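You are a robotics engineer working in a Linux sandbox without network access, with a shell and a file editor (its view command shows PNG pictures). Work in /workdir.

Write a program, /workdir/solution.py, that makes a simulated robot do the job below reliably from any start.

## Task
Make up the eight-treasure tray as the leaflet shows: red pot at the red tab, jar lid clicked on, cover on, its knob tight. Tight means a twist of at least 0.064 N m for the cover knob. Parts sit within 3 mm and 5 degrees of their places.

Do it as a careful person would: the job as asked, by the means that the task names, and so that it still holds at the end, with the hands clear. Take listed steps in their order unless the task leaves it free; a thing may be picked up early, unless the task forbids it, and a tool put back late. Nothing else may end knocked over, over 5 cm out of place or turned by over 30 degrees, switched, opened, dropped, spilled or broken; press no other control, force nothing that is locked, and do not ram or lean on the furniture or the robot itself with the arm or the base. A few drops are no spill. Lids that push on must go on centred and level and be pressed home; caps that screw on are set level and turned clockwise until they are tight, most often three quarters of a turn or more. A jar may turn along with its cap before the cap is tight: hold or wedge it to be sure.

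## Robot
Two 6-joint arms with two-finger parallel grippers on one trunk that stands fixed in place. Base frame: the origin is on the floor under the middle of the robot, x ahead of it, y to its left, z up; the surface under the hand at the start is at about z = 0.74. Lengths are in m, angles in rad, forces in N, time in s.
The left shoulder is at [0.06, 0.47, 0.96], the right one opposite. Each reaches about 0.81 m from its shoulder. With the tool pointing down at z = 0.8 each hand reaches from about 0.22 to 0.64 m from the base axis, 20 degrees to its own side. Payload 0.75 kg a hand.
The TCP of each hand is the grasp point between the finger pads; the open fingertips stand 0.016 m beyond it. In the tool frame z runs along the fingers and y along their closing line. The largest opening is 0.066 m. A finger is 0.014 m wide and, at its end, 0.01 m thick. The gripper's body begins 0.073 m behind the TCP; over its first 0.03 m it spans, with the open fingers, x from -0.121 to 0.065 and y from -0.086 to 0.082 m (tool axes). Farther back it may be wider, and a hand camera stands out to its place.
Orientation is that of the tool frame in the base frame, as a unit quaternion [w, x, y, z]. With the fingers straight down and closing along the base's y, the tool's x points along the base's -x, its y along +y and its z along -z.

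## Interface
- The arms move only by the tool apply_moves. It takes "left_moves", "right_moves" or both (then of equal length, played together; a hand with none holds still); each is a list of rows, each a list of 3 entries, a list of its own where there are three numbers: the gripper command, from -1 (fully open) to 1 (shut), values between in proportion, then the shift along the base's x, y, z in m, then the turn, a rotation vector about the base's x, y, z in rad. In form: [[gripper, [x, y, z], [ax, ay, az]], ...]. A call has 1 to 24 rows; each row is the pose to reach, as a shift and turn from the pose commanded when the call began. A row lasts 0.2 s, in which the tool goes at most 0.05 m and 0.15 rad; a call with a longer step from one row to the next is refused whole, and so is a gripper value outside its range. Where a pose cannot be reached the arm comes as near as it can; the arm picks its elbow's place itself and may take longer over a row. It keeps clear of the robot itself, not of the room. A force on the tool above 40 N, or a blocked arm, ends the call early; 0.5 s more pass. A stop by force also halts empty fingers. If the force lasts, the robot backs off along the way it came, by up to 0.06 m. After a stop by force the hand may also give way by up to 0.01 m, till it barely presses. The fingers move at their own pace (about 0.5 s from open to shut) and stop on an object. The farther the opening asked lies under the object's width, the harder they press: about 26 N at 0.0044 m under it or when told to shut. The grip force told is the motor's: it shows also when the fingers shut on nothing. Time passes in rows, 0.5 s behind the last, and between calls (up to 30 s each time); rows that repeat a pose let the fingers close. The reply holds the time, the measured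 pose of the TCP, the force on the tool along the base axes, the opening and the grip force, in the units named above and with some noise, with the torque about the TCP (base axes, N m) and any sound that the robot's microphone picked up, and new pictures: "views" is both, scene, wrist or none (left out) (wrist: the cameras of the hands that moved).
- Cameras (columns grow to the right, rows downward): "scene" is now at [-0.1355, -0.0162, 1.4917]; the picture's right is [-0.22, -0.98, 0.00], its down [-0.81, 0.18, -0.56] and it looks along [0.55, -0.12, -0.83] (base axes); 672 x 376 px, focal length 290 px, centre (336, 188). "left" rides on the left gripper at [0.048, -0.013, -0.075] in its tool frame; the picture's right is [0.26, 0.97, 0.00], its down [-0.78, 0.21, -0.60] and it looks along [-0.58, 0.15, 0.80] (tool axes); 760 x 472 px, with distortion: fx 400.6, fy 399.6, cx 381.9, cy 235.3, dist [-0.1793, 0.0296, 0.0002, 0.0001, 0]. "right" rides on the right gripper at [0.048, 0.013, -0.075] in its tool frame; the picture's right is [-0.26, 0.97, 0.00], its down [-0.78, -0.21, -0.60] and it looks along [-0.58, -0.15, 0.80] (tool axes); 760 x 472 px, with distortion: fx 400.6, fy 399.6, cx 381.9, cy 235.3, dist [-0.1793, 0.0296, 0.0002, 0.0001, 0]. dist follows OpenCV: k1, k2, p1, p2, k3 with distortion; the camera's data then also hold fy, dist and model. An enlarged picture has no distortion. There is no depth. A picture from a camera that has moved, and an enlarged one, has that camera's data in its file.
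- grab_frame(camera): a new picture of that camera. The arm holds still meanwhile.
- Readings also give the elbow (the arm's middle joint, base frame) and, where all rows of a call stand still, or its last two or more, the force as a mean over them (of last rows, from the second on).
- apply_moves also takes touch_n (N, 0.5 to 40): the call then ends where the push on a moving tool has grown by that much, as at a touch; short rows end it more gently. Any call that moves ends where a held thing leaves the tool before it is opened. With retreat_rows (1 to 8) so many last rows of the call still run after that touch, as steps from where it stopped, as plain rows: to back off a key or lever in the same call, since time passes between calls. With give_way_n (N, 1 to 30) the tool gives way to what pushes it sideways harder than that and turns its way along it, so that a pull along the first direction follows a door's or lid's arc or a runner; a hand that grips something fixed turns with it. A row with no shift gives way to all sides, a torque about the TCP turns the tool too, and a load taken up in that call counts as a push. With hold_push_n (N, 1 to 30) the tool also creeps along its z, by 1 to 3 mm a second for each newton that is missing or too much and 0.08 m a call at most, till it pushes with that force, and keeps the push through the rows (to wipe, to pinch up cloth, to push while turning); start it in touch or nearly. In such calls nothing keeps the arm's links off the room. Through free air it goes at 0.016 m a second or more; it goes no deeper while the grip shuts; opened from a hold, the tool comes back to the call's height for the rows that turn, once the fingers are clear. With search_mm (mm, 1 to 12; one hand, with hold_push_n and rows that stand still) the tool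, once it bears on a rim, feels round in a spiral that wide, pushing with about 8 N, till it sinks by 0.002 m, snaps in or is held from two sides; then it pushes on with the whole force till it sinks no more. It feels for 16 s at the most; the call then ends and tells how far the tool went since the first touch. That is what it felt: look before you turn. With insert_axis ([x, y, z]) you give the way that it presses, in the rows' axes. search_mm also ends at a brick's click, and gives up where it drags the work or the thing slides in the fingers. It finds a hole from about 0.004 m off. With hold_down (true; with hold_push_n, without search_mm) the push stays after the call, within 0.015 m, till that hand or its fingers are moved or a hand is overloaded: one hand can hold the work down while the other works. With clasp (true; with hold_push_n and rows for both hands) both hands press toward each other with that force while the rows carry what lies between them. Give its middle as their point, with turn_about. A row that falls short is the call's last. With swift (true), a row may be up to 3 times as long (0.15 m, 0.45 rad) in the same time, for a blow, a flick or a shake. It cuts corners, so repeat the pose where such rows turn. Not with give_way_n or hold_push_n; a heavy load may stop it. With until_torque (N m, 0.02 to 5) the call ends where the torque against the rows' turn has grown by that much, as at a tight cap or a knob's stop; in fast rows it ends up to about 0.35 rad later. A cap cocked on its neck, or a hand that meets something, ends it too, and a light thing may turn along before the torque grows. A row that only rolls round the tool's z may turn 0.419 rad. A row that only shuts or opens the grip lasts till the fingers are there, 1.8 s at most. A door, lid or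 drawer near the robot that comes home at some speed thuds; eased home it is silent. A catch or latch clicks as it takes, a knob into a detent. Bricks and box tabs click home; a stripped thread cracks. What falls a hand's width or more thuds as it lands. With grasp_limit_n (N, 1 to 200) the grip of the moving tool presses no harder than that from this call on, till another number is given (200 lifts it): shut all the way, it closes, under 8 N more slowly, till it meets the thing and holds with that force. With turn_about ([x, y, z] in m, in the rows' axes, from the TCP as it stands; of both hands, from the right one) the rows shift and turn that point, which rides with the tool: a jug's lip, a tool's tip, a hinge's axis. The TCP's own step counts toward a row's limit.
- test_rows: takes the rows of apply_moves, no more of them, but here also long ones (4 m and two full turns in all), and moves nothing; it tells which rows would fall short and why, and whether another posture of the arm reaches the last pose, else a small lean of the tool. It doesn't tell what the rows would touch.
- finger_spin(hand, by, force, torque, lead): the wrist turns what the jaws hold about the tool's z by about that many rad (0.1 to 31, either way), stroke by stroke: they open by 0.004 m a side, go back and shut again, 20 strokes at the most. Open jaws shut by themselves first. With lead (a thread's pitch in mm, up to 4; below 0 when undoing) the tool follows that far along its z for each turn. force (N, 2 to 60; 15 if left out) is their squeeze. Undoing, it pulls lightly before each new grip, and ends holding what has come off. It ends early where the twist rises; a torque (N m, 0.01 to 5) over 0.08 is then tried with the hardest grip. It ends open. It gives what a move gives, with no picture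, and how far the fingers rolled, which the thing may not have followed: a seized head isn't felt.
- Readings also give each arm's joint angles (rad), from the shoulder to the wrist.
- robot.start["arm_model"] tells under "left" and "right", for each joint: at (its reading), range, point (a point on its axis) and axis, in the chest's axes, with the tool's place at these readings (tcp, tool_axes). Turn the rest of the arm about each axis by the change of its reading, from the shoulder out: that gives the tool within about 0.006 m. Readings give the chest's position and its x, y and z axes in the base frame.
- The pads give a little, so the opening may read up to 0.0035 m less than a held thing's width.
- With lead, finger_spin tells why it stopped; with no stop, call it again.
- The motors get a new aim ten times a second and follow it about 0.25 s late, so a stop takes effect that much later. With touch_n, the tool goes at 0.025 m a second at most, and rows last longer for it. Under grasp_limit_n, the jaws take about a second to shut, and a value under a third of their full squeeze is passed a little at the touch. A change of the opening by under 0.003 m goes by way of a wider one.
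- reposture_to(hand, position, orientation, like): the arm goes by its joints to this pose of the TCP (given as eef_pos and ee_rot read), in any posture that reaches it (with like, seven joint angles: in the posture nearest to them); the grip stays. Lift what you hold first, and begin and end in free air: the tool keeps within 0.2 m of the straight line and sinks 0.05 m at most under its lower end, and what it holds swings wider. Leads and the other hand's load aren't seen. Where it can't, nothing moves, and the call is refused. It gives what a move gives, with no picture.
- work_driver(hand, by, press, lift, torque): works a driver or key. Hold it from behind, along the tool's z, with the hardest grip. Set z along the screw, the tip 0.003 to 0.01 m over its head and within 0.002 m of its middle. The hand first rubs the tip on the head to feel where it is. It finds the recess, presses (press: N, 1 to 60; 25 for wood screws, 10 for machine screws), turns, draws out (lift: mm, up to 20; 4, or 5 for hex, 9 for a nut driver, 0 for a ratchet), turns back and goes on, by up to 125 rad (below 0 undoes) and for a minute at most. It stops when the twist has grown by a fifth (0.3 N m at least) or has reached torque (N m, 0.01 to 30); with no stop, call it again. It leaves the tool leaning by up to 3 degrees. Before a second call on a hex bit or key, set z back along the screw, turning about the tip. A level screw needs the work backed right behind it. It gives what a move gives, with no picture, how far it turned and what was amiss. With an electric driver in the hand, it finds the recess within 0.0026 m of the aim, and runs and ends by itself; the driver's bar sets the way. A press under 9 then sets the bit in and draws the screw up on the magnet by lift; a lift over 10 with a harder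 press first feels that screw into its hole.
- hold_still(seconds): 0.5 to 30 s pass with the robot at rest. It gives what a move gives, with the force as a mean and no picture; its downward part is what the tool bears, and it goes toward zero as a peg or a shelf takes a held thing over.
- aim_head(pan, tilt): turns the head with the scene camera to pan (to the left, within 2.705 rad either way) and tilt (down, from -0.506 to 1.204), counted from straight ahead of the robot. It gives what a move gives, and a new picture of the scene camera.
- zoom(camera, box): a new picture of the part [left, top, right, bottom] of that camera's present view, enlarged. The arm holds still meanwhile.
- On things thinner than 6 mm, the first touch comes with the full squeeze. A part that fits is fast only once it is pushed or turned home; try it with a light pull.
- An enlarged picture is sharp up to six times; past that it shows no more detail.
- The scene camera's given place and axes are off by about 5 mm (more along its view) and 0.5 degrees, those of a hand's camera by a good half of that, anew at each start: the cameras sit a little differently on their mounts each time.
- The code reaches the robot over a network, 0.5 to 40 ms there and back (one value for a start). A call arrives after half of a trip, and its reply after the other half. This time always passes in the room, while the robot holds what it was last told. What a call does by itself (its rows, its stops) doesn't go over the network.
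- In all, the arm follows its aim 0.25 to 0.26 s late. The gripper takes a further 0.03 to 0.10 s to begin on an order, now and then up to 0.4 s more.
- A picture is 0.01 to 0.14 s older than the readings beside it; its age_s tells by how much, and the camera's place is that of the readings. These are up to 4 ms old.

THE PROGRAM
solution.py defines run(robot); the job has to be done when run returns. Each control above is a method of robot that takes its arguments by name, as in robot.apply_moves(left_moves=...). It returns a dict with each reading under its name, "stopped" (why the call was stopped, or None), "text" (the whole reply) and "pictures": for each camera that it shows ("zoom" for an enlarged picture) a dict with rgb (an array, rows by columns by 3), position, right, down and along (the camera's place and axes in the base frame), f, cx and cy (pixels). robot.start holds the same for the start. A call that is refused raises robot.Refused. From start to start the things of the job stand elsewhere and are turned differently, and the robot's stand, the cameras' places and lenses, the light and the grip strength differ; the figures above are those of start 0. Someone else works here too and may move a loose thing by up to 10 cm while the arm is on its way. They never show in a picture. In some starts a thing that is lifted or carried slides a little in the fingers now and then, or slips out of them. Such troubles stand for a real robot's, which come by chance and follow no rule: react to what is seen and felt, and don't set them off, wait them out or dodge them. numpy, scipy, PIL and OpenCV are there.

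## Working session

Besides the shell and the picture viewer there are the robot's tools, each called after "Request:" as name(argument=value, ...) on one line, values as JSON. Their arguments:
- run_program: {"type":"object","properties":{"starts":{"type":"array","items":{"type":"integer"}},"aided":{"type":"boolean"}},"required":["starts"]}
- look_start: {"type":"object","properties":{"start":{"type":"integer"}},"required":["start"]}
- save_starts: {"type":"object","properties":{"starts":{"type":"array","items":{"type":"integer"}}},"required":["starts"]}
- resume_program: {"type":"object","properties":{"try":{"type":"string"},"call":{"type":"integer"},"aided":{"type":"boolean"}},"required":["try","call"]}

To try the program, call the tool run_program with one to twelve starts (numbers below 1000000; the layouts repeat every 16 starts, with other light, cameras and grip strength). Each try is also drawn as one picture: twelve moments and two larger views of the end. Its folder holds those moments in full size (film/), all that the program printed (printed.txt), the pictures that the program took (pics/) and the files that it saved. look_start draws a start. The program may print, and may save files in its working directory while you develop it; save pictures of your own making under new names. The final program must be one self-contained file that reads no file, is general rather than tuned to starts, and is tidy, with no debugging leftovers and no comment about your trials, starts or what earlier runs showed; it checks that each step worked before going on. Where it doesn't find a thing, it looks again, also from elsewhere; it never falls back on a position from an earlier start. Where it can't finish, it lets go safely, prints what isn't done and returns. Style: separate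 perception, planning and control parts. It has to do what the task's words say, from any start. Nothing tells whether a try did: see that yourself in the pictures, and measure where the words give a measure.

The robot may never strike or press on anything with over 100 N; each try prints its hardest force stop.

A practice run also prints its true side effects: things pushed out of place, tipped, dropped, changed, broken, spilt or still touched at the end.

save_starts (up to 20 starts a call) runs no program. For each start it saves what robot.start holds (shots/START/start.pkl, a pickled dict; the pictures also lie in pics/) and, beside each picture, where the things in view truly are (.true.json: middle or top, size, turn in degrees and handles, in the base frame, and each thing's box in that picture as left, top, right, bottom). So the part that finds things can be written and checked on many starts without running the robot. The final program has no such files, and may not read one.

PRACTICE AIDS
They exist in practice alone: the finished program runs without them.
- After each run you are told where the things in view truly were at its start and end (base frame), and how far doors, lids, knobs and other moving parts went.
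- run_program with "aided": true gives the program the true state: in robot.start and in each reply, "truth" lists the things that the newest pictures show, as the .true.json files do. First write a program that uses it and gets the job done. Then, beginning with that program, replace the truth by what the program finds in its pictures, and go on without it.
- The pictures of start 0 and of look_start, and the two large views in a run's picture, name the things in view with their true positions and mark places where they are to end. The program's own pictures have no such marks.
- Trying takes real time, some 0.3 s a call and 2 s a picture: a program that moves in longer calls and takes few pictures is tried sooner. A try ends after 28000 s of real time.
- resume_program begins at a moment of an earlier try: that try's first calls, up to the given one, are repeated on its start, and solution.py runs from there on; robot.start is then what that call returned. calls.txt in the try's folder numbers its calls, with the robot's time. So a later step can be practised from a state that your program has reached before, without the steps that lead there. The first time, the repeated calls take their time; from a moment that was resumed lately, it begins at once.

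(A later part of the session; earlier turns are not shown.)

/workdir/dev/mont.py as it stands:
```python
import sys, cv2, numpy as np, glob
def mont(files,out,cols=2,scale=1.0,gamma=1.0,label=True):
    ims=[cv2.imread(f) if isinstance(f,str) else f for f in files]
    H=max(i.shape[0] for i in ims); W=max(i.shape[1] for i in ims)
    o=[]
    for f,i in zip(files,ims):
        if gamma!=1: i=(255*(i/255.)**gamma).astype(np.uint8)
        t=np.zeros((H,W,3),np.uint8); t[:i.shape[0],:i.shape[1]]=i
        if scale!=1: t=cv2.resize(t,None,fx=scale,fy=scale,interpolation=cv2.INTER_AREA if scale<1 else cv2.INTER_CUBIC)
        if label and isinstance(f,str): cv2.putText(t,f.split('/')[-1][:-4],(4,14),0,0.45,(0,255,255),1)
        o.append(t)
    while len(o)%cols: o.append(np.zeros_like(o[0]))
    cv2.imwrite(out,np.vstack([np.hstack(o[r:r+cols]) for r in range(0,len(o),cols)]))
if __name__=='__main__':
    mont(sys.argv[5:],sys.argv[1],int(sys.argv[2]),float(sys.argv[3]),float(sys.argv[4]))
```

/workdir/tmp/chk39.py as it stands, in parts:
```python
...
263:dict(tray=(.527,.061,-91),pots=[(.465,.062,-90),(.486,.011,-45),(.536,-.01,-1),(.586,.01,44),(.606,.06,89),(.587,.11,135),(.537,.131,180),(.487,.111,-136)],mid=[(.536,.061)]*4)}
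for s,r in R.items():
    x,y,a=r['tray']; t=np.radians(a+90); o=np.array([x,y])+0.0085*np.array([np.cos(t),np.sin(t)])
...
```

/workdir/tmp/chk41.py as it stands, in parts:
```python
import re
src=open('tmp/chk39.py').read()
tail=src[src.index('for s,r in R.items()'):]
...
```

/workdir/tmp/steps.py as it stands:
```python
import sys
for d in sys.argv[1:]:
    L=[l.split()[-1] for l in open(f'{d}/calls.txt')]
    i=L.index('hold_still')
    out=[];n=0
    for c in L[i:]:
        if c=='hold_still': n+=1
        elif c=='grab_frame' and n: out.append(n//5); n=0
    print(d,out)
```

Request:
run_program(starts=[320,321,323,325,329,335])

```text
start 320: the program ran to its end; ended at 1028 s after 721 calls; force stops 0; side effects: none; picture: runs/045_start320/film.png
truly, at the start (base frame, m): lacquer tray middle [0.505, -0.025, 0.755], turned -90.0 degrees; red snack pot middle [0.316, -0.134, 0.765], turned -88.0 degrees; teal snack pot middle [0.432, -0.239, 0.765], turned -85.0 degrees; orange snack pot middle [0.303, 0.333, 0.765], turned 84.0 degrees; purple snack pot middle [0.312, 0.098, 0.765], turned -92.0 degrees; yellow snack pot middle [0.578, -0.262, 0.765], turned 5.0 degrees; blue snack pot middle [0.33, -0.016, 0.765], turned -94.0 degrees; pink snack pot middle [0.315, -0.263, 0.765], turned -80.0 degrees; green snack pot middle [0.328, 0.225, 0.765], turned -88.0 degrees; seed jar middle [0.342, -0.38, 0.763], turned -100.0 degrees; tray cover middle [0.506, 0.247, 0.767], turned -91.0 degrees; jar lid middle [0.476, -0.346, 0.746], turned 91.0 degrees; cover knob middle [0.61, -0.358, 0.753], turned 167.0 degrees; side board middle [0.47, -0.57, 0.795], turned -90.0 degrees; label rail middle [0.428, -0.57, 0.771], turned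 -90.0 degrees; cone shelf middle [0.331, -0.57, 0.757], turned -90.0 degrees
truly, at the end (base frame, m): lacquer tray middle [0.492, -0.06, 0.755], turned -90.0 degrees; red snack pot middle [0.43, -0.059, 0.771], turned -91.0 degrees; teal snack pot middle [0.451, -0.109, 0.771], turned -45.0 degrees; orange snack pot middle [0.499, -0.131, 0.771], turned -1.0 degrees; purple snack pot middle [0.55, -0.11, 0.771], turned 45.0 degrees; yellow snack pot middle [0.571, -0.06, 0.771], turned 90.0 degrees; blue snack pot middle [0.551, -0.011, 0.771], turned 135.0 degrees; pink snack pot middle [0.501, 0.011, 0.771], turned 179.0 degrees; green snack pot middle [0.451, -0.01, 0.771], turned -136.0 degrees; seed jar middle [0.5, -0.06, 0.769], turned -160.0 degrees; tray cover middle [0.5, -0.06, 0.789], turned -2.0 degrees; jar lid middle [0.5, -0.06, 0.792], turned 85.0 degrees; cover knob middle [0.5, -0.06, 0.82], turned 169.0 degrees; express label middle [0.437, 0.58, 0.815], turned -90.0 degrees; cone shelf middle [0.331, -0.57, 0.757], turned -90.0 degrees; shelf rest middle [0.331, -0.57, 0.747], turned -90.0 degrees
truly, parts that move: gift box right inner wall turns from 90 (shut) to 0 (open) degrees: 0 at the start, 0 to 0 on the way, 0 at the end; gift box right wall top turns from 90 (shut) to 0 (open) degrees: 0 at the start, 0 to 0 on the way, 0 at the end
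The tray is made up and its knob is tight.

start 321: the program ran to its end; ended at 1108 s after 761 calls; force stops 0; side effects: none; picture: runs/045_start321/film.png
truly, at the start (base frame, m): lacquer tray middle [0.505, -0.025, 0.755], turned -90.0 degrees; red snack pot middle [0.315, -0.142, 0.765], turned -88.0 degrees; teal snack pot middle [0.448, -0.221, 0.765], turned 95.0 degrees; orange snack pot middle [0.325, 0.36, 0.765], turned 142.0 degrees; purple snack pot middle [0.324, 0.092, 0.765], turned -91.0 degrees; yellow snack pot middle [0.579, -0.244, 0.765], turned -73.0 degrees; blue snack pot middle [0.326, -0.016, 0.765], turned -96.0 degrees; pink snack pot middle [0.338, -0.274, 0.765], turned -91.0 degrees; green snack pot middle [0.321, 0.208, 0.765], turned -128.0 degrees; seed jar middle [0.378, -0.383, 0.763], turned 175.0 degrees; tray cover middle [0.521, 0.25, 0.767], turned -90.0 degrees; jar lid middle [0.495, -0.384, 0.746], turned 139.0 degrees; cover knob middle [0.704, -0.298, 0.753], turned -77.0 degrees
truly, at the end (base frame, m): lacquer tray middle [0.493, -0.043, 0.755], turned -90.0 degrees; red snack pot middle [0.432, -0.043, 0.771], turned -90.0 degrees; teal snack pot middle [0.452, -0.092, 0.771], turned -45.0 degrees; orange snack pot middle [0.501, -0.114, 0.771], turned 0.0 degrees; purple snack pot middle [0.552, -0.093, 0.771], turned 45.0 degrees; yellow snack pot middle [0.573, -0.043, 0.771], turned 90.0 degrees; blue snack pot middle [0.552, 0.007, 0.771], turned 135.0 degrees; pink snack pot middle [0.502, 0.027, 0.771], turned -180.0 degrees; green snack pot middle [0.452, 0.006, 0.771], turned -135.0 degrees; seed jar middle [0.502, -0.043, 0.769], turned 129.0 degrees; tray cover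 middle [0.502, -0.043, 0.789], turned -46.0 degrees; jar lid middle [0.502, -0.043, 0.792], turned -131.0 degrees; cover knob middle [0.502, -0.043, 0.82], turned -48.0 degrees; express label middle [0.437, 0.58, 0.815], turned -90.0 degrees; cone shelf middle [0.331, -0.57, 0.757], turned -90.0 degrees; shelf rest middle [0.331, -0.57, 0.747], turned -90.0 degrees
truly, parts that move: gift box right inner wall turns from 90 (shut) to 0 (open) degrees: 0 at the start, 0 to 0 on the way, 0 at the end; gift box right wall top turns from 90 (shut) to 0 (open) degrees: 0 at the start, 0 to 0 on the way, 0 at the end
Planning anew: the orange pot has been moved.
The tray is made up and its knob is tight.

start 323: the program ran to its end; ended at 1058 s after 729 calls; force stops 0; side effects: none; picture: runs/045_start323/film.png
truly, at the start (base frame, m): lacquer tray middle [0.505, -0.025, 0.755], turned -90.0 degrees; red snack pot middle [0.326, -0.137, 0.765], turned -93.0 degrees; teal snack pot middle [0.446, -0.207, 0.765], turned -11.0 degrees; orange snack pot middle [0.312, 0.378, 0.765], turned -60.0 degrees; purple snack pot middle [0.321, 0.097, 0.765], turned -94.0 degrees; yellow snack pot middle [0.576, -0.209, 0.765], turned -152.0 degrees; blue snack pot middle [0.32, -0.02, 0.765], turned -94.0 degrees; pink snack pot middle [0.34, -0.241, 0.765], turned -86.0 degrees; green snack pot middle [0.321, 0.256, 0.765], turned -80.0 degrees; seed jar middle [0.35, -0.389, 0.763], turned -96.0 degrees; tray cover middle [0.511, 0.259, 0.767], turned -86.0 degrees; jar lid middle [0.427, -0.317, 0.746], turned 2.0 degrees; cover knob middle [0.534, -0.352, 0.753], turned 148.0 degrees; side board middle [0.47, -0.57, 0.795], turned -90.0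 degrees; side board middle [0.512, -0.57, 0.795], turned -90.0 degrees; sign board middle [0.554, -0.57, 0.813], turned -90.0 degrees
truly, at the end (base frame, m): lacquer tray middle [0.484, -0.044, 0.755], turned -91.0 degrees; red snack pot middle [0.422, -0.043, 0.771], turned -91.0 degrees; teal snack pot middle [0.441, -0.093, 0.771], turned -46.0 degrees; orange snack pot middle [0.491, -0.115, 0.771], turned -2.0 degrees; purple snack pot middle [0.542, -0.095, 0.771], turned 44.0 degrees; yellow snack pot middle [0.563, -0.047, 0.771], turned 89.0 degrees; blue snack pot middle [0.544, 0.004, 0.771], turned 134.0 degrees; pink snack pot middle [0.495, 0.026, 0.771], turned 179.0 degrees; green snack pot middle [0.443, 0.006, 0.771], turned -136.0 degrees; seed jar middle [0.493, -0.044, 0.769], turned -111.0 degrees; tray cover middle [0.492, -0.045, 0.789], turned -2.0 degrees; jar lid middle [0.493, -0.044, 0.792], turned -15.0 degrees; cover knob middle [0.492, -0.045, 0.82], turned -170.0 degrees; express label middle [0.437, 0.58, 0.815], turned -90.0 degrees; cone shelf middle [0.331, -0.57, 0.757], turned -90.0 degrees; shelf rest middle [0.331, -0.57, 0.747], turned -90.0 degrees
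truly, parts that move: gift box right inner wall turns from 90 (shut) to 0 (open) degrees: 0 at the start, 0 to 0 on the way, 0 at the end; gift box right wall top turns from 90 (shut) to 0 (open) degrees: 0 at the start, 0 to 0 on the way, 0 at the end
The tray is made up and its knob is tight.

start 325: the program ran to its end; ended at 1080 s after 764 calls; force stops 0; side effects: none; picture: runs/045_start325/film.png
truly, at the start (base frame, m): lacquer tray middle [0.505, -0.025, 0.755], turned -90.0 degrees; red snack pot middle [0.331, -0.127, 0.765], turned -87.0 degrees; teal snack pot middle [0.473, -0.253, 0.765], turned -75.0 degrees; orange snack pot middle [0.328, 0.322, 0.765], turned 170.0 degrees; purple snack pot middle [0.306, 0.089, 0.765], turned -171.0 degrees; yellow snack pot middle [0.665, -0.276, 0.765], turned 179.0 degrees; blue snack pot middle [0.324, -0.017, 0.765], turned -85.0 degrees; pink snack pot middle [0.357, -0.278, 0.765], turned -82.0 degrees; green snack pot middle [0.313, 0.215, 0.765], turned -84.0 degrees; seed jar middle [0.384, -0.382, 0.763], turned 14.0 degrees; tray cover middle [0.521, 0.25, 0.767], turned -90.0 degrees; jar lid middle [0.567, -0.223, 0.746], turned 97.0 degrees; cover knob middle [0.627, -0.374, 0.753], turned -72.0 degrees; leaflet middle [0.748, -0.005, 0.873], turned -90.0 degrees
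truly, at the end (base frame, m): lacquer tray middle [0.49, -0.056, 0.755], turned -90.0 degrees; red snack pot middle [0.427, -0.057, 0.771], turned -90.0 degrees; teal snack pot middle [0.449, -0.106, 0.771], turned -45.0 degrees; orange snack pot middle [0.498, -0.127, 0.771], turned 0.0 degrees; purple snack pot middle [0.549, -0.106, 0.771], turned 45.0 degrees; yellow snack pot middle [0.569, -0.055, 0.771], turned 90.0 degrees; blue snack pot middle [0.548, -0.006, 0.771], turned 135.0 degrees; pink snack pot middle [0.498, 0.014, 0.771], turned -180.0 degrees; green snack pot middle [0.448, -0.007, 0.771], turned -135.0 degrees; seed jar middle [0.498, -0.057, 0.769], turned -14.0 degrees; tray cover middle [0.498, -0.056, 0.789], turned -46.0 degrees; jar lid middle [0.498, -0.057, 0.792], turned 98.0 degrees; cover knob middle [0.498, -0.056, 0.82], turned 19.0 degrees; express label middle [0.437, 0.58, 0.815], turned -90.0 degrees; cone shelf middle [0.331, -0.57, 0.757], turned -90.0 degrees; shelf rest middle [0.331, -0.57, 0.747], turned -90.0 degrees
truly, parts that move: gift box right inner wall turns from 90 (shut) to 0 (open) degrees: 0 at the start, 0 to 0 on the way, 0 at the end; gift box right wall top turns from 90 (shut) to 0 (open) degrees: 0 at the start, 0 to 0 on the way, 0 at the end
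The tray is made up and its knob is tight.

start 329: the program ran to its end; ended at 1477 s after 904 calls; force stops 0; side effects: none; picture: runs/045_start329/film.png
truly, at the start (base frame, m): lacquer tray middle [0.555, 0.025, 0.755], turned -90.0 degrees; red snack pot middle [0.376, -0.078, 0.765], turned -90.0 degrees; teal snack pot middle [0.489, -0.181, 0.765], turned -78.0 degrees; orange snack pot middle [0.332, 0.38, 0.765], turned 66.0 degrees; purple snack pot middle [0.369, 0.15, 0.765], turned -81.0 degrees; yellow snack pot middle [0.614, -0.163, 0.765], turned 66.0 degrees; blue snack pot middle [0.349, 0.031, 0.765], turned 96.0 degrees; pink snack pot middle [0.38, -0.179, 0.765], turned -89.0 degrees; green snack pot middle [0.37, 0.265, 0.765], turned -95.0 degrees; seed jar middle [0.355, -0.282, 0.763], turned -93.0 degrees; tray cover middle [0.556, 0.299, 0.767], turned -91.0 degrees; jar lid middle [0.598, -0.318, 0.746], turned -102.0 degrees; cover knob middle [0.718, -0.311, 0.753], turned -165.0 degrees; cone shelf middle [0.381, -0.52, 0.757], turned -90.0 degrees; shelf rest middle [0.381, -0.52, 0.747], turned -90.0 degrees; label rail middle [0.478, -0.52, 0.771], turned -90.0 degrees
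truly, at the end (base frame, m): lacquer tray middle [0.522, 0.059, 0.755], turned -92.0 degrees; red snack pot middle [0.459, 0.062, 0.771], turned -92.0 degrees; teal snack pot middle [0.479, 0.011, 0.771], turned -47.0 degrees; orange snack pot middle [0.528, -0.012, 0.771], turned -2.0 degrees; purple snack pot middle [0.578, 0.007, 0.771], turned 43.0 degrees; yellow snack pot middle [0.601, 0.057, 0.771], turned 88.0 degrees; blue snack pot middle [0.581, 0.107, 0.771], turned 133.0 degrees; pink snack pot middle [0.533, 0.129, 0.771], turned 178.0 degrees; green snack pot middle [0.482, 0.11, 0.771], turned -137.0 degrees; seed jar middle [0.53, 0.06, 0.769], turned 152.0 degrees; tray cover middle [0.53, 0.059, 0.789], turned 177.0 degrees; jar lid middle [0.53, 0.06, 0.792], turned -1.0 degrees; cover knob middle [0.53, 0.059, 0.82], turned -102.0 degrees; cone shelf middle [0.381, -0.52, 0.757], turned -90.0 degrees; express label middle [0.487, 0.63, 0.815], turned -90.0 degrees; shelf rest middle [0.381, -0.52, 0.747], turned -90.0 degrees
truly, parts that move: gift box right inner wall turns from 90 (shut) to 0 (open) degrees: 0 at the start, 0 to 0 on the way, 0 at the end; gift box right wall top turns from 90 (shut) to 0 (open) degrees: 0 at the start, 0 to 0 on the way, 0 at the end
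Could not put the cover in its place: the left arm was stopped: stopped in row 1 (left hand): the held thing left the tool; the commanded pose is now the measured one.
Could not put the cover in its place: the left arm was stopped: stopped in row 2 (left hand): the held thing left the tool; the commanded pose is now the measured one.
Could not set the cover upright: the cover is not where it should be.
The tray is made up and its knob is tight.

start 335: the program ran to its end; ended at 1123 s after 811 calls; force stops 0; side effects: none; picture: runs/045_start335/film.png
truly, at the start (base frame, m): lacquer tray middle [0.555, -0.125, 0.755], turned -90.0 degrees; red snack pot middle [0.34, -0.216, 0.765], turned -177.0 degrees; teal snack pot middle [0.507, -0.345, 0.765], turned -127.0 degrees; orange snack pot middle [0.367, 0.262, 0.765], turned 156.0 degrees; purple snack pot middle [0.374, -0.002, 0.765], turned -91.0 degrees; yellow snack pot middle [0.643, -0.34, 0.765], turned 96.0 degrees; blue snack pot middle [0.381, -0.107, 0.765], turned -94.0 degrees; pink snack pot middle [0.369, -0.371, 0.765], turned 13.0 degrees; green snack pot middle [0.37, 0.109, 0.765], turned -84.0 degrees; seed jar middle [0.366, -0.476, 0.763], turned 151.0 degrees; tray cover middle [0.558, 0.154, 0.767], turned -93.0 degrees; jar lid middle [0.533, -0.463, 0.746], turned 169.0 degrees; cover knob middle [0.716, -0.478, 0.753], turned -65.0 degrees
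truly, at the end (base frame, m): lacquer tray middle [0.554, -0.128, 0.755], turned -92.0 degrees; red snack pot middle [0.492, -0.125, 0.771], turned -92.0 degrees; teal snack pot middle [0.511, -0.176, 0.771], turned -47.0 degrees; orange snack pot middle [0.56, -0.199, 0.771], turned -2.0 degrees; purple snack pot middle [0.611, -0.179, 0.771], turned 44.0 degrees; yellow snack pot middle [0.633, -0.13, 0.771], turned 88.0 degrees; blue snack pot middle [0.615, -0.08, 0.771], turned 133.0 degrees; pink snack pot middle [0.566, -0.057, 0.771], turned 178.0 degrees; green snack pot middle [0.515, -0.077, 0.771], turned -137.0 degrees; seed jar middle [0.563, -0.127, 0.769], turned 106.0 degrees; tray cover middle [0.563, -0.128, 0.789], turned 177.0 degrees; jar lid middle [0.563, -0.127, 0.792], turned -89.0 degrees; cover knob middle [0.563, -0.128, 0.82], turned -6.0 degrees; express label middle [0.487, 0.48, 0.815], turned -90.0 degrees; gift box right inner wall middle [0.364, 0.536, 0.741], turned to 0.0 degrees (shut 90.0, open 0.0); gift box right wall top middle [0.364, 0.575, 0.741], turned to 0.0 degrees (shut 90.0, open 0.0)
truly, parts that move: gift box right inner wall turns from 90 (shut) to 0 (open) degrees: 0 at the start, 0 to 0 on the way, 0 at the end; gift box right wall top turns from 90 (shut) to 0 (open) degrees: 0 at the start, 0 to 0 on the way, 0 at the end
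Planning anew: the blue pot has been moved.
Could not put the blue pot in its place: something is in the way of the blue pot.
The tray is made up and its knob is tight.
```

```bash
cd /workdir && python3 tmp/steps.py runs/045_*; cat > tmp/chk45.py <<'E'
src=open('tmp/chk39.py').read()
tail=src[src.index('for s,r in R.items()'):]
import numpy as np
R={
320:dict(tray=(.492,-.06,-90),pots=[(.43,-.059,-91),(.451,-.109,-45),(.499,-.131,-1),(.55,-.11,45),(.571,-.06,90),(.551,-.011,135),(.501,.011,179),(.451,-.01,-136)],mid=[(.5,-.06)]),
321:dict(tray=(.493,-.043,-90),pots=[(.432,-.043,-90),(.452,-.092,-45),(.501,-.114,0),(.552,-.093,45),(.573,-.043,90),(.552,.007,135),(.502,.027,180),(.452,.006,-135)],mid=[(.502,-.043)]),
323:dict(tray=(.484,-.044,-91),pots=[(.422,-.043,-91),(.441,-.093,-46),(.491,-.115,-2),(.542,-.095,44),(.563,-.047,89),(.544,.004,134),(.495,.026,179),(.443,.006,-136)],mid=[(.493,-.044),(.492,-.045)]),
325:dict(tray=(.49,-.056,-90),pots=[(.427,-.057,-90),(.449,-.106,-45),(.498,-.127,0),(.549,-.106,45),(.569,-.055,90),(.548,-.006,135),(.498,.014,180),(.448,-.007,-135)],mid=[(.498,-.057),(.498,-.056)]),
329:dict(tray=(.522,.059,-92),pots=[(.459,.062,-92),(.479,.011,-47),(.528,-.012,-2),(.578,.007,43),(.601,.057,88),(.581,.107,133),(.533,.129,178),(.482,.11,-137)],mid=[(.53,.06),(.53,.059)]),
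335:dict(tray=(.554,-.128,-92),pots=[(.492,-.125,-92),(.511,-.176,-47),(.56,-.199,-2),(.611,-.179,44),(.633,-.13,88),(.615,-.08,133),(.566,-.057,178),(.515,-.077,-137)],mid=[(.563,-.127),(.563,-.128)])}
exec(tail)
E
python3 tmp/chk45.py; grep -n reposture runs/045_start335/calls.txt | head; n=$(grep reposture runs/045_start335/calls.txt | awk '$1>20{print $1; exit}'); awk -v n=$n 'NR>=n-16 && NR<=n+16 {printf "%s:%s:%s ", $1,int($2),substr($4,1,4)}' runs/045_start335/calls.txt; echo; ls runs/045_start335/pics | grep png | sort -n | awk -F_ -v n=$n '$1>=n-16 && $1<=n+16' | tr '\n' ' '
```

```text
runs/045_start320 [3, 4, 1, 1]
runs/045_start321 [3, 6, 1, 1]
runs/045_start323 [3, 6, 1, 1]
runs/045_start325 [3, 5, 1, 1]
runs/045_start329 [3, 6, 1, 1]
runs/045_start335 [3, 9, 1, 1]
320 pots max 1.6 mm, 1 deg middle max 0.5 mm
321 pots max 1.0 mm, 0 deg middle max 0.5 mm
323 pots max 1.6 mm, 1 deg middle max 1.0 mm
325 pots max 1.4 mm, 0 deg middle max 1.1 mm
329 pots max 1.3 mm, 0 deg middle max 1.4 mm
335 pots max 1.3 mm, 1 deg middle max 1.4 mm
1:1 2.5 s reposture_to
2:2 4.2 s reposture_to
323:323 385.5 s reposture_to
307:368:zoom 308:370:appl 309:370:grab 310:371:appl 311:372:appl 312:373:appl 313:374:appl 314:374:grab 315:376:appl 316:377:appl 317:379:appl 318:379:grab 319:380:zoom 320:382:appl 321:383:appl 322:384:appl 323:385:repo 324:386:appl 325:389:appl 326:389:grab 327:389:zoom 328:389:zoom 329:393:appl 330:394:appl 331:395:appl 332:396:appl 333:397:appl 334:398:appl 335:399:appl 336:400:appl 337:401:appl 338:404:appl 339:405:appl 
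312_right.png 317_right.png 318_zoom.png 320_right.png 321_zoom.png 330_right.png 331_zoom.png 336_right.png 337_zoom.png 339_right.png 
```

View /workdir/runs/045_start329/film.png

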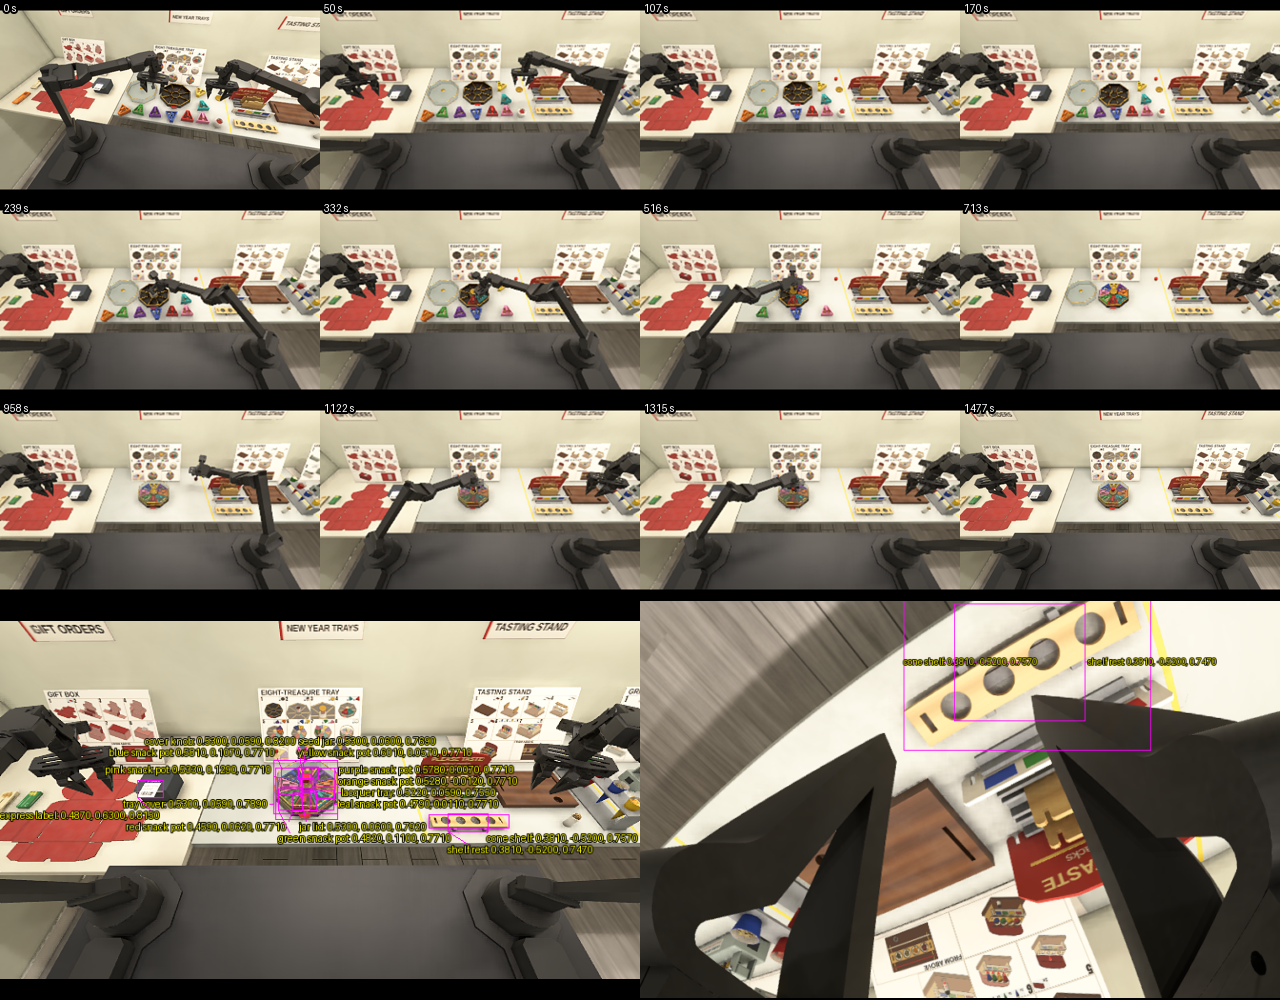

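```bash
cd /workdir && python3 dev/mont.py tmp/m335.png 2 0.7 1 runs/045_start335/pics/320_right.png runs/045_start335/pics/321_zoom.png
```

```text
(no output)
```

View /workdir/tmp/m335.png

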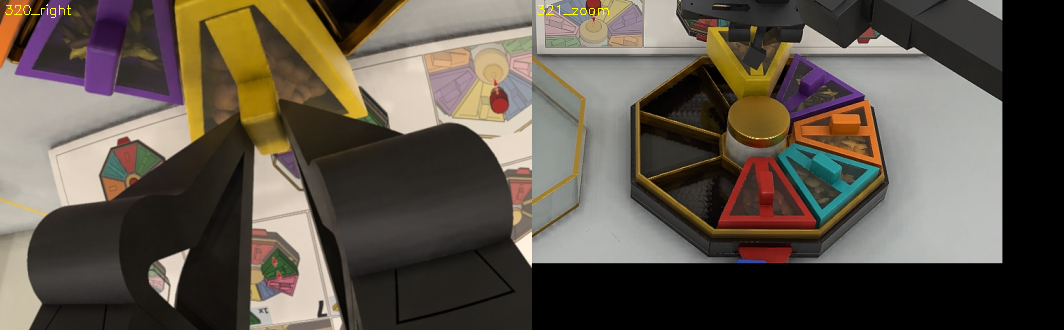

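```bash
cd /workdir && k=$(awk '$1<=318 && ($4=="grab_frame")' runs/045_start335/calls.txt | wc -l); f=$(ls runs/045_start335/pics | grep -E '^[0-9]+_(left|right).png' | grep -v '^0*_' | sort -n | sed -n "${k}p"); z=$(ls runs/045_start335/pics | grep -E '^[0-9]+_zoom.png' | sort -n | awk -F_ -v n=${f%%_*} '$1>n{print; exit}'); echo $k $f $z; python3 dev/mont.py tmp/m335.png 2 0.7 1 runs/045_start335/pics/$f runs/045_start335/pics/$z
```

```text
63 355_right.png 356_zoom.png
```

View /workdir/tmp/m335.png

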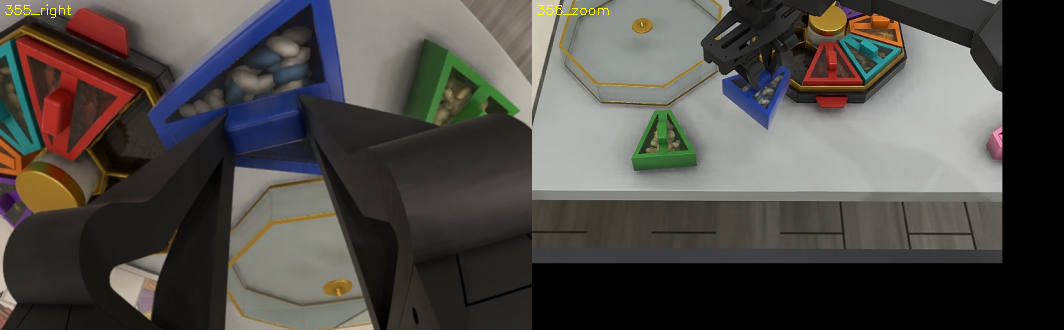

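Request:
run_program(starts=[338,340,342,344,346,349])

```text
start 338: the program ran to its end; ended at 1042 s after 733 calls; force stops 0; side effects: none; picture: runs/046_start338/film.png
truly, at the start (base frame, m): lacquer tray middle [0.505, -0.025, 0.755], turned -90.0 degrees; red snack pot middle [0.327, -0.121, 0.765], turned -93.0 degrees; teal snack pot middle [0.427, -0.253, 0.765], turned -82.0 degrees; orange snack pot middle [0.317, 0.395, 0.765], turned 59.0 degrees; purple snack pot middle [0.331, 0.093, 0.765], turned -91.0 degrees; yellow snack pot middle [0.577, -0.265, 0.765], turned 53.0 degrees; blue snack pot middle [0.33, -0.017, 0.765], turned -94.0 degrees; pink snack pot middle [0.325, -0.232, 0.765], turned -91.0 degrees; green snack pot middle [0.324, 0.231, 0.765], turned -87.0 degrees; seed jar middle [0.309, -0.37, 0.763], turned -69.0 degrees; tray cover middle [0.51, 0.235, 0.767], turned -86.0 degrees; jar lid middle [0.404, -0.382, 0.746], turned 112.0 degrees; cover knob middle [0.63, -0.371, 0.753], turned -48.0 degrees
truly, at the end (base frame, m): lacquer tray middle [0.507, -0.024, 0.755], turned -90.0 degrees; red snack pot middle [0.446, -0.024, 0.771], turned -91.0 degrees; teal snack pot middle [0.465, -0.073, 0.771], turned -45.0 degrees; orange snack pot middle [0.515, -0.095, 0.771], turned -1.0 degrees; purple snack pot middle [0.565, -0.075, 0.771], turned 44.0 degrees; yellow snack pot middle [0.587, -0.024, 0.771], turned 90.0 degrees; blue snack pot middle [0.567, 0.025, 0.771], turned 135.0 degrees; pink snack pot middle [0.516, 0.046, 0.771], turned 179.0 degrees; green snack pot middle [0.466, 0.025, 0.771], turned -135.0 degrees; seed jar middle [0.515, -0.025, 0.769], turned -160.0 degrees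; tray cover middle [0.515, -0.025, 0.789], turned -46.0 degrees; jar lid middle [0.515, -0.025, 0.792], turned 17.0 degrees; cover knob middle [0.515, -0.025, 0.82], turned 39.0 degrees; express label middle [0.437, 0.58, 0.815], turned -90.0 degrees; cone shelf middle [0.331, -0.57, 0.757], turned -90.0 degrees; shelf rest middle [0.331, -0.57, 0.747], turned -90.0 degrees
truly, parts that move: gift box right inner wall turns from 90 (shut) to 0 (open) degrees: 0 at the start, 0 to 0 on the way, 0 at the end; gift box right wall top turns from 90 (shut) to 0 (open) degrees: 0 at the start, 0 to 0 on the way, 0 at the end
The tray is made up and its knob is tight.

start 340: the program ran to its end; ended at 1425 s after 1011 calls; force stops 0; side effects: none; picture: runs/046_start340/film.png
truly, at the start (base frame, m): lacquer tray middle [0.604, 0.075, 0.755], turned -90.0 degrees; red snack pot middle [0.395, -0.039, 0.765], turned 25.0 degrees; teal snack pot middle [0.558, -0.129, 0.765], turned -73.0 degrees; orange snack pot middle [0.42, 0.423, 0.765], turned -171.0 degrees; purple snack pot middle [0.419, 0.195, 0.765], turned -94.0 degrees; yellow snack pot middle [0.681, -0.153, 0.765], turned -71.0 degrees; blue snack pot middle [0.424, 0.078, 0.765], turned -99.0 degrees; pink snack pot middle [0.393, -0.231, 0.765], turned 21.0 degrees; green snack pot middle [0.429, 0.304, 0.765], turned -92.0 degrees; seed jar middle [0.498, -0.238, 0.763], turned -157.0 degrees; tray cover middle [0.613, 0.336, 0.767], turned -91.0 degrees; jar lid middle [0.615, -0.275, 0.746], turned -89.0 degrees; cover knob middle [0.708, -0.26, 0.753], turned 36.0 degrees
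truly, at the end (base frame, m): lacquer tray middle [0.566, 0.097, 0.755], turned -91.0 degrees; red snack pot middle [0.505, 0.098, 0.771], turned -91.0 degrees; teal snack pot middle [0.524, 0.048, 0.771], turned -46.0 degrees; orange snack pot middle [0.574, 0.027, 0.771], turned -1.0 degrees; purple snack pot middle [0.624, 0.047, 0.771], turned 44.0 degrees; yellow snack pot middle [0.646, 0.095, 0.771], turned 89.0 degrees; blue snack pot middle [0.625, 0.146, 0.771], turned 134.0 degrees; pink snack pot middle [0.576, 0.168, 0.771], turned 179.0 degrees; green snack pot middle [0.525, 0.148, 0.771], turned -136.0 degrees; seed jar middle [0.574, 0.097, 0.769], turned -41.0 degrees; tray cover middle [0.575, 0.097, 0.789], turned -92.0 degrees; jar lid middle [0.574, 0.097, 0.792], turned -118.0 degrees; cover knob middle [0.575, 0.097, 0.82], turned 103.0 degrees; cone shelf middle [0.431, -0.47, 0.757], turned -90.0 degrees; shelf rest middle [0.431, -0.47, 0.747], turned -90.0 degrees; express label middle [0.537, 0.68, 0.815], turned -90.0 degrees
truly, parts that move: gift box right inner wall turns from 90 (shut) to 0 (open) degrees: 0 at the start, 0 to 0 on the way, 0 at the end; gift box right wall top turns from 90 (shut) to 0 (open) degrees: 0 at the start, 0 to 0 on the way, 0 at the end
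Could not bring the tray within reach: the left arm was stopped: stopped in row 3 (left hand): the held thing left the tool; the commanded pose is now the measured one.
Could not put the jar lid in its place: something is in the way of the jar lid.
The tray is made up and its knob is tight.

start 342: the program ran to its end; ended at 1043 s after 715 calls; force stops 0; side effects: none; picture: runs/046_start342/film.png
truly, at the start (base frame, m): lacquer tray middle [0.505, 0.025, 0.755], turned -90.0 degrees; red snack pot middle [0.319, -0.077, 0.765], turned -90.0 degrees; teal snack pot middle [0.475, -0.199, 0.765], turned -129.0 degrees; orange snack pot middle [0.319, 0.414, 0.765], turned -117.0 degrees; purple snack pot middle [0.326, 0.148, 0.765], turned -95.0 degrees; yellow snack pot middle [0.591, -0.165, 0.765], turned -93.0 degrees; blue snack pot middle [0.316, 0.032, 0.765], turned -89.0 degrees; pink snack pot middle [0.349, -0.189, 0.765], turned -156.0 degrees; green snack pot middle [0.323, 0.294, 0.765], turned -91.0 degrees; seed jar middle [0.376, -0.326, 0.763], turned -72.0 degrees; tray cover middle [0.521, 0.3, 0.767], turned -90.0 degrees; jar lid middle [0.499, -0.317, 0.746], turned 94.0 degrees; cover knob middle [0.568, -0.277, 0.753], turned -57.0 degrees; side board middle [0.47, -0.52, 0.795], turned -90.0 degrees; label rail middle [0.428, -0.52, 0.771], turned -90.0 degrees; cone shelf middle [0.331, -0.52, 0.757], turned -90.0 degrees
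truly, at the end (base frame, m): lacquer tray middle [0.486, 0.062, 0.755], turned -91.0 degrees; red snack pot middle [0.424, 0.063, 0.771], turned -91.0 degrees; teal snack pot middle [0.444, 0.013, 0.771], turned -46.0 degrees; orange snack pot middle [0.494, -0.009, 0.771], turned -1.0 degrees; purple snack pot middle [0.543, 0.011, 0.771], turned 44.0 degrees; yellow snack pot middle [0.565, 0.06, 0.771], turned 89.0 degrees; blue snack pot middle [0.545, 0.111, 0.771], turned 134.0 degrees; pink snack pot middle [0.496, 0.132, 0.771], turned 179.0 degrees; green snack pot middle [0.444, 0.112, 0.771], turned -136.0 degrees; seed jar middle [0.494, 0.063, 0.769], turned 60.0 degrees; tray cover middle [0.494, 0.062, 0.789], turned -92.0 degrees; jar lid middle [0.494, 0.063, 0.792], turned -27.0 degrees; cover knob middle [0.494, 0.062, 0.82], turned 47.0 degrees; express label middle [0.437, 0.63, 0.815], turned -90.0 degrees; cone shelf middle [0.331, -0.52, 0.757], turned -90.0 degrees; shelf rest middle [0.331, -0.52, 0.747], turned -90.0 degrees
truly, parts that move: gift box right inner wall turns from 90 (shut) to 0 (open) degrees: 0 at the start, 0 to 0 on the way, 0 at the end
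Planning anew: the jar lid has been moved.
The tray is made up and its knob is tight.

start 344: the program ran to its end; ended at 1094 s after 807 calls; force stops 0; side effects: none; picture: runs/046_start344/film.png
truly, at the start (base frame, m): lacquer tray middle [0.505, -0.025, 0.755], turned -90.0 degrees; red snack pot middle [0.33, -0.128, 0.765], turned -87.0 degrees; teal snack pot middle [0.454, -0.219, 0.765], turned -104.0 degrees; orange snack pot middle [0.329, 0.319, 0.765], turned 93.0 degrees; purple snack pot middle [0.33, 0.096, 0.765], turned -92.0 degrees; yellow snack pot middle [0.566, -0.231, 0.765], turned -92.0 degrees; blue snack pot middle [0.324, -0.023, 0.765], turned -93.0 degrees; pink snack pot middle [0.318, -0.255, 0.765], turned -74.0 degrees; green snack pot middle [0.315, 0.208, 0.765], turned -95.0 degrees; seed jar middle [0.309, -0.355, 0.763], turned -93.0 degrees; tray cover middle [0.516, 0.236, 0.767], turned -91.0 degrees; jar lid middle [0.437, -0.352, 0.746], turned 48.0 degrees; cover knob middle [0.558, -0.325, 0.753], turned 142.0 degrees; side board middle [0.47, -0.57, 0.795], turned -90.0 degrees; label rail middle [0.428, -0.57, 0.771], turned -90.0 degrees; cone shelf middle [0.331, -0.57, 0.757], turned -90.0 degrees
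truly, at the end (base frame, m): lacquer tray middle [0.507, -0.025, 0.755], turned -92.0 degrees; red snack pot middle [0.446, -0.023, 0.771], turned -92.0 degrees; teal snack pot middle [0.465, -0.073, 0.771], turned -47.0 degrees; orange snack pot middle [0.514, -0.095, 0.771], turned -2.0 degrees; purple snack pot middle [0.564, -0.077, 0.771], turned 43.0 degrees; yellow snack pot middle [0.587, -0.027, 0.771], turned 88.0 degrees; blue snack pot middle [0.568, 0.023, 0.771], turned 133.0 degrees; pink snack pot middle [0.518, 0.045, 0.771], turned 178.0 degrees; green snack pot middle [0.467, 0.027, 0.771], turned -137.0 degrees; seed jar middle [0.515, -0.024, 0.769], turned 17.0 degrees; tray cover middle [0.516, -0.025, 0.789], turned -48.0 degrees; jar lid middle [0.515, -0.024, 0.792], turned 136.0 degrees; cover knob middle [0.516, -0.025, 0.82], turned -162.0 degrees; express label middle [0.437, 0.58, 0.815], turned -90.0 degrees; cone shelf middle [0.331, -0.57, 0.757], turned -90.0 degrees; shelf rest middle [0.331, -0.57, 0.747], turned -90.0 degrees
truly, parts that move: gift box right inner wall turns from 90 (shut) to 0 (open) degrees: 0 at the start, 0 to 0 on the way, 0 at the end; gift box right wall top turns from 90 (shut) to 0 (open) degrees: 0 at the start, 0 to 0 on the way, 0 at the end
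Could not put the seed jar in its place: the right arm was stopped: stopped in row 3 (right hand): the held thing left the tool; the commanded pose is now the measured one.
Could not put the green pot in its place: the left arm was stopped: stopped in row 8 (left hand): the held thing left the tool; the commanded pose is now the measured one.
The tray is made up and its knob is tight.

start 346: the program ran to its end; ended at 1018 s after 719 calls; force stops 0; side effects: none; picture: runs/046_start346/film.png
truly, at the start (base frame, m): lacquer tray middle [0.505, 0.075, 0.755], turned -90.0 degrees; red snack pot middle [0.322, -0.029, 0.765], turned -73.0 degrees; teal snack pot middle [0.47, -0.102, 0.765], turned -89.0 degrees; orange snack pot middle [0.311, 0.436, 0.765], turned -93.0 degrees; purple snack pot middle [0.322, 0.199, 0.765], turned -94.0 degrees; yellow snack pot middle [0.581, -0.182, 0.765], turned -18.0 degrees; blue snack pot middle [0.33, 0.083, 0.765], turned -94.0 degrees; pink snack pot middle [0.306, -0.162, 0.765], turned 178.0 degrees; green snack pot middle [0.31, 0.323, 0.765], turned -89.0 degrees; seed jar middle [0.365, -0.277, 0.763], turned -84.0 degrees; tray cover middle [0.521, 0.35, 0.767], turned -90.0 degrees; jar lid middle [0.486, -0.284, 0.746], turned 82.0 degrees; cover knob middle [0.701, -0.275, 0.753], turned -56.0 degrees
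truly, at the end (base frame, m): lacquer tray middle [0.503, 0.074, 0.755], turned -91.0 degrees; red snack pot middle [0.442, 0.075, 0.771], turned -91.0 degrees; teal snack pot middle [0.462, 0.025, 0.771], turned -45.0 degrees; orange snack pot middle [0.512, 0.003, 0.771], turned -1.0 degrees; purple snack pot middle [0.561, 0.023, 0.771], turned 45.0 degrees; yellow snack pot middle [0.583, 0.073, 0.771], turned 90.0 degrees; blue snack pot middle [0.562, 0.123, 0.771], turned 134.0 degrees; pink snack pot middle [0.512, 0.144, 0.771], turned 179.0 degrees; green snack pot middle [0.463, 0.124, 0.771], turned -135.0 degrees; seed jar middle [0.511, 0.074, 0.769], turned 64.0 degrees; tray cover middle [0.512, 0.074, 0.789], turned -92.0 degrees; jar lid middle [0.511, 0.074, 0.792], turned -143.0 degrees; cover knob middle [0.512, 0.074, 0.82], turned -58.0 degrees; express label middle [0.437, 0.68, 0.815], turned -90.0 degrees; cone shelf middle [0.331, -0.47, 0.757], turned -90.0 degrees; shelf rest middle [0.331, -0.47, 0.747], turned -90.0 degrees
truly, parts that move: gift box right inner wall turns from 90 (shut) to 0 (open) degrees: 0 at the start, 0 to 0 on the way, 0 at the end
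The tray is made up and its knob is tight.

start 349: the program ran to its end; ended at 1033 s after 746 calls; force stops 0; side effects: none; picture: runs/046_start349/film.png
truly, at the start (base frame, m): lacquer tray middle [0.505, -0.025, 0.755], turned -90.0 degrees; red snack pot middle [0.329, -0.134, 0.765], turned -89.0 degrees; teal snack pot middle [0.51, -0.253, 0.765], turned 0.0 degrees; orange snack pot middle [0.284, 0.319, 0.765], turned 160.0 degrees; purple snack pot middle [0.31, 0.092, 0.765], turned -87.0 degrees; yellow snack pot middle [0.72, -0.315, 0.765], turned -123.0 degrees; blue snack pot middle [0.319, -0.023, 0.765], turned -99.0 degrees; pink snack pot middle [0.365, -0.27, 0.765], turned -174.0 degrees; green snack pot middle [0.341, 0.207, 0.765], turned -90.0 degrees; seed jar middle [0.394, -0.364, 0.763], turned -77.0 degrees; tray cover middle [0.521, 0.25, 0.767], turned -90.0 degrees; jar lid middle [0.527, -0.351, 0.746], turned 71.0 degrees; cover knob middle [0.725, -0.406, 0.753], turned 25.0 degrees; side board middle [0.47, -0.57, 0.795], turned -90.0 degrees; label rail middle [0.428, -0.57, 0.771], turned -90.0 degrees; cone shelf middle [0.331, -0.57, 0.757], turned -90.0 degrees
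truly, at the end (base frame, m): lacquer tray middle [0.488, -0.053, 0.755], turned -90.0 degrees; red snack pot middle [0.426, -0.053, 0.771], turned -90.0 degrees; teal snack pot middle [0.447, -0.103, 0.771], turned -45.0 degrees; orange snack pot middle [0.495, -0.124, 0.771], turned 0.0 degrees; purple snack pot middle [0.546, -0.103, 0.771], turned 45.0 degrees; yellow snack pot middle [0.567, -0.053, 0.771], turned 90.0 degrees; blue snack pot middle [0.546, -0.003, 0.771], turned 135.0 degrees; pink snack pot middle [0.496, 0.018, 0.771], turned 180.0 degrees; green snack pot middle [0.447, -0.003, 0.771], turned -135.0 degrees; seed jar middle [0.496, -0.053, 0.769], turned -118.0 degrees; tray cover middle [0.496, -0.053, 0.789], turned -1.0 degrees; jar lid middle [0.496, -0.053, 0.792], turned 55.0 degrees; cover knob middle [0.496, -0.053, 0.82], turned 42.0 degrees; express label middle [0.437, 0.58, 0.815], turned -90.0 degrees; cone shelf middle [0.331, -0.57, 0.757], turned -90.0 degrees; shelf rest middle [0.331, -0.57, 0.747], turned -90.0 degrees
truly, parts that move: gift box right inner wall turns from 90 (shut) to 0 (open) degrees: 0 at the start, 0 to 0 on the way, 0 at the end; gift box right wall top turns from 90 (shut) to 0 (open) degrees: 0 at the start, 0 to 0 on the way, 0 at the end
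Planning anew: the red pot has been moved.
The tray is made up and its knob is tight.
```

```bash
cd /workdir && cmp solution.py runs/046_start349/solution.py && cmp solution.py runs/045_start320/solution.py && echo "solution.py is the tried build"; python3 tmp/steps.py runs/046_*; cat > tmp/chk46.py <<'E'
src=open('tmp/chk39.py').read()
tail=src[src.index('for s,r in R.items()'):]
import numpy as np
R={
338:dict(tray=(.507,-.024,-90),pots=[(.446,-.024,-91),(.465,-.073,-45),(.515,-.095,-1),(.565,-.075,44),(.587,-.024,90),(.567,.025,135),(.516,.046,179),(.466,.025,-135)],mid=[(.515,-.025)]),
340:dict(tray=(.566,.097,-91),pots=[(.505,.098,-91),(.524,.048,-46),(.574,.027,-1),(.624,.047,44),(.646,.095,89),(.625,.146,134),(.576,.168,179),(.525,.148,-136)],mid=[(.574,.097),(.575,.097)]),
342:dict(tray=(.486,.062,-91),pots=[(.424,.063,-91),(.444,.013,-46),(.494,-.009,-1),(.543,.011,44),(.565,.06,89),(.545,.111,134),(.496,.132,179),(.444,.112,-136)],mid=[(.494,.063),(.494,.062)]),
344:dict(tray=(.507,-.025,-92),pots=[(.446,-.023,-92),(.465,-.073,-47),(.514,-.095,-2),(.564,-.077,43),(.587,-.027,88),(.568,.023,133),(.518,.045,178),(.467,.027,-137)],mid=[(.515,-.024),(.516,-.025)]),
346:dict(tray=(.503,.074,-91),pots=[(.442,.075,-91),(.462,.025,-45),(.512,.003,-1),(.561,.023,45),(.583,.073,90),(.562,.123,134),(.512,.144,179),(.463,.124,-135)],mid=[(.511,.074),(.512,.074)]),
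349:dict(tray=(.488,-.053,-90),pots=[(.426,-.053,-90),(.447,-.103,-45),(.495,-.124,0),(.546,-.103,45),(.567,-.053,90),(.546,-.003,135),(.496,.018,180),(.447,-.003,-135)],mid=[(.496,-.053)])}
exec(tail)
E
python3 tmp/chk46.py; echo; grep -nE "open\(|pickle|truth|imwrite|development|TODO|^import|^from" solution.py; grep -n "print(" solution.py; grep -nE "#" solution.py | grep -v "# ====" | cut -c1-170; sed -n 1,12p solution.py
```

```text
solution.py is the tried build
runs/046_start338 [3, 7, 1, 1]
runs/046_start340 [3, 8, 1, 1]
runs/046_start342 [3, 5, 1, 1]
runs/046_start344 [3, 5, 1, 1]
runs/046_start346 [3, 10, 1, 1]
runs/046_start349 [3, 6, 1, 1]
338 pots max 1.9 mm, 1 deg middle max 1.1 mm
340 pots max 1.2 mm, 0 deg middle max 0.5 mm
342 pots max 1.6 mm, 0 deg middle max 1.3 mm
344 pots max 1.3 mm, 0 deg middle max 1.4 mm
346 pots max 1.8 mm, 1 deg middle max 0.5 mm
349 pots max 1.6 mm, 0 deg middle max 0.5 mm

6:import collections
7:import contextlib
8:import functools
9:import itertools
11:import cv2
12:import numpy as np
13:from scipy.linalg import block_diag
14:from scipy.spatial import ConvexHull
15:from scipy.spatial.transform import Rotation
954:        if cv2.pointPolygonTest(footprint(other), view.on_level(pixel, level + 0.012)[:2], True) > -0.005:
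1026:    taken = [] if fallen else [footprint(other) for other in others]
1040:def footprint(thing):
1741:                          if shift.any() and cv2.intersectConvexConvex(outline, footprint(thing))[0] > 0]
2335:                print(f"Planning anew: {news}.")
2339:                print(f"Could not {step.words}: {trouble}.")
2353:                print(f"Could not clear the hands: {trouble}.")
2429:        print("Not done: " + "; ".join(step.words for step in job.steps_left()) + ".")
2431:        print("The tray is made up and its knob is tight.")
31:SETBACKS = (Trouble, ArithmeticError, ValueError, cv2.error)  # a fit or a plan can also fail by its numbers
35:# Geometry
131:# Kinematics
199:# Models: convex solids, with the edges by which they show in a picture
311:# Each thing's origin lies on the table under its middle. A pot's x points to its narrow end, the tray's to its tab.
313:POT_ORDER = ("red", "teal", "orange", "purple", "yellow", "blue", "pink", "green")  # counterclockwise from the tab
317:POT_MIDDLE = np.array([-0.009, 0, POT_TOP / 2])  # equally far from its three long walls
320:KNOB_PERCH = 0.007  # over the disc, before the thread has taken it
382:# The gripper, in the tool frame. A finger's sections are its spans along x and y, at a z.
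414:# Perception: pictures, edges and the fit of models to them
417:# paint: hue and its tolerance (degrees), least saturation, most saturation
756:# The things of the job
910:# Perception: finding things, and what else stands on the table
1112:    FADING = np.repeat([0.0, 0.0, 1.0, 4.0], 6)  # for each rad that the joints move
1159:# Perception: looking with the head and with the hands
1401:# Planning: grips, routes and paths
1803:# Control: the link to the robot, and its arms
1830:    STIFFNESS = np.array([43.0, 265, 227, 18, 37, 10])  # N m / rad
1831:    BREAKAWAY = np.array([0.001, 0.0015, 0.002, 0.002, 0.002, 0.002])  # a shorter way gets only a part of the lead
1947:# Control: skills
1953:    LIGHT_GRIP, FIRM_GRIP = 10, 19  # N
1954:    TIGHT_TWIST = 0.11  # N m; well over what is asked, as the reading is coarse
2272:# The job
2292:        self.failures = collections.Counter()  # by thing, since the last step that worked
"""Makes up the eight-treasure tray: jar, lid, eight pots, cover and knob, in the leaflet's order.

Parts of this file: geometry, models of the things, perception, planning, control and the job itself.
Poses are 4 x 4 matrices in the base frame; lengths are in m and angles in rad.
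"""
import collections
import contextlib
import functools
import itertools

import cv2
import numpy as np
```

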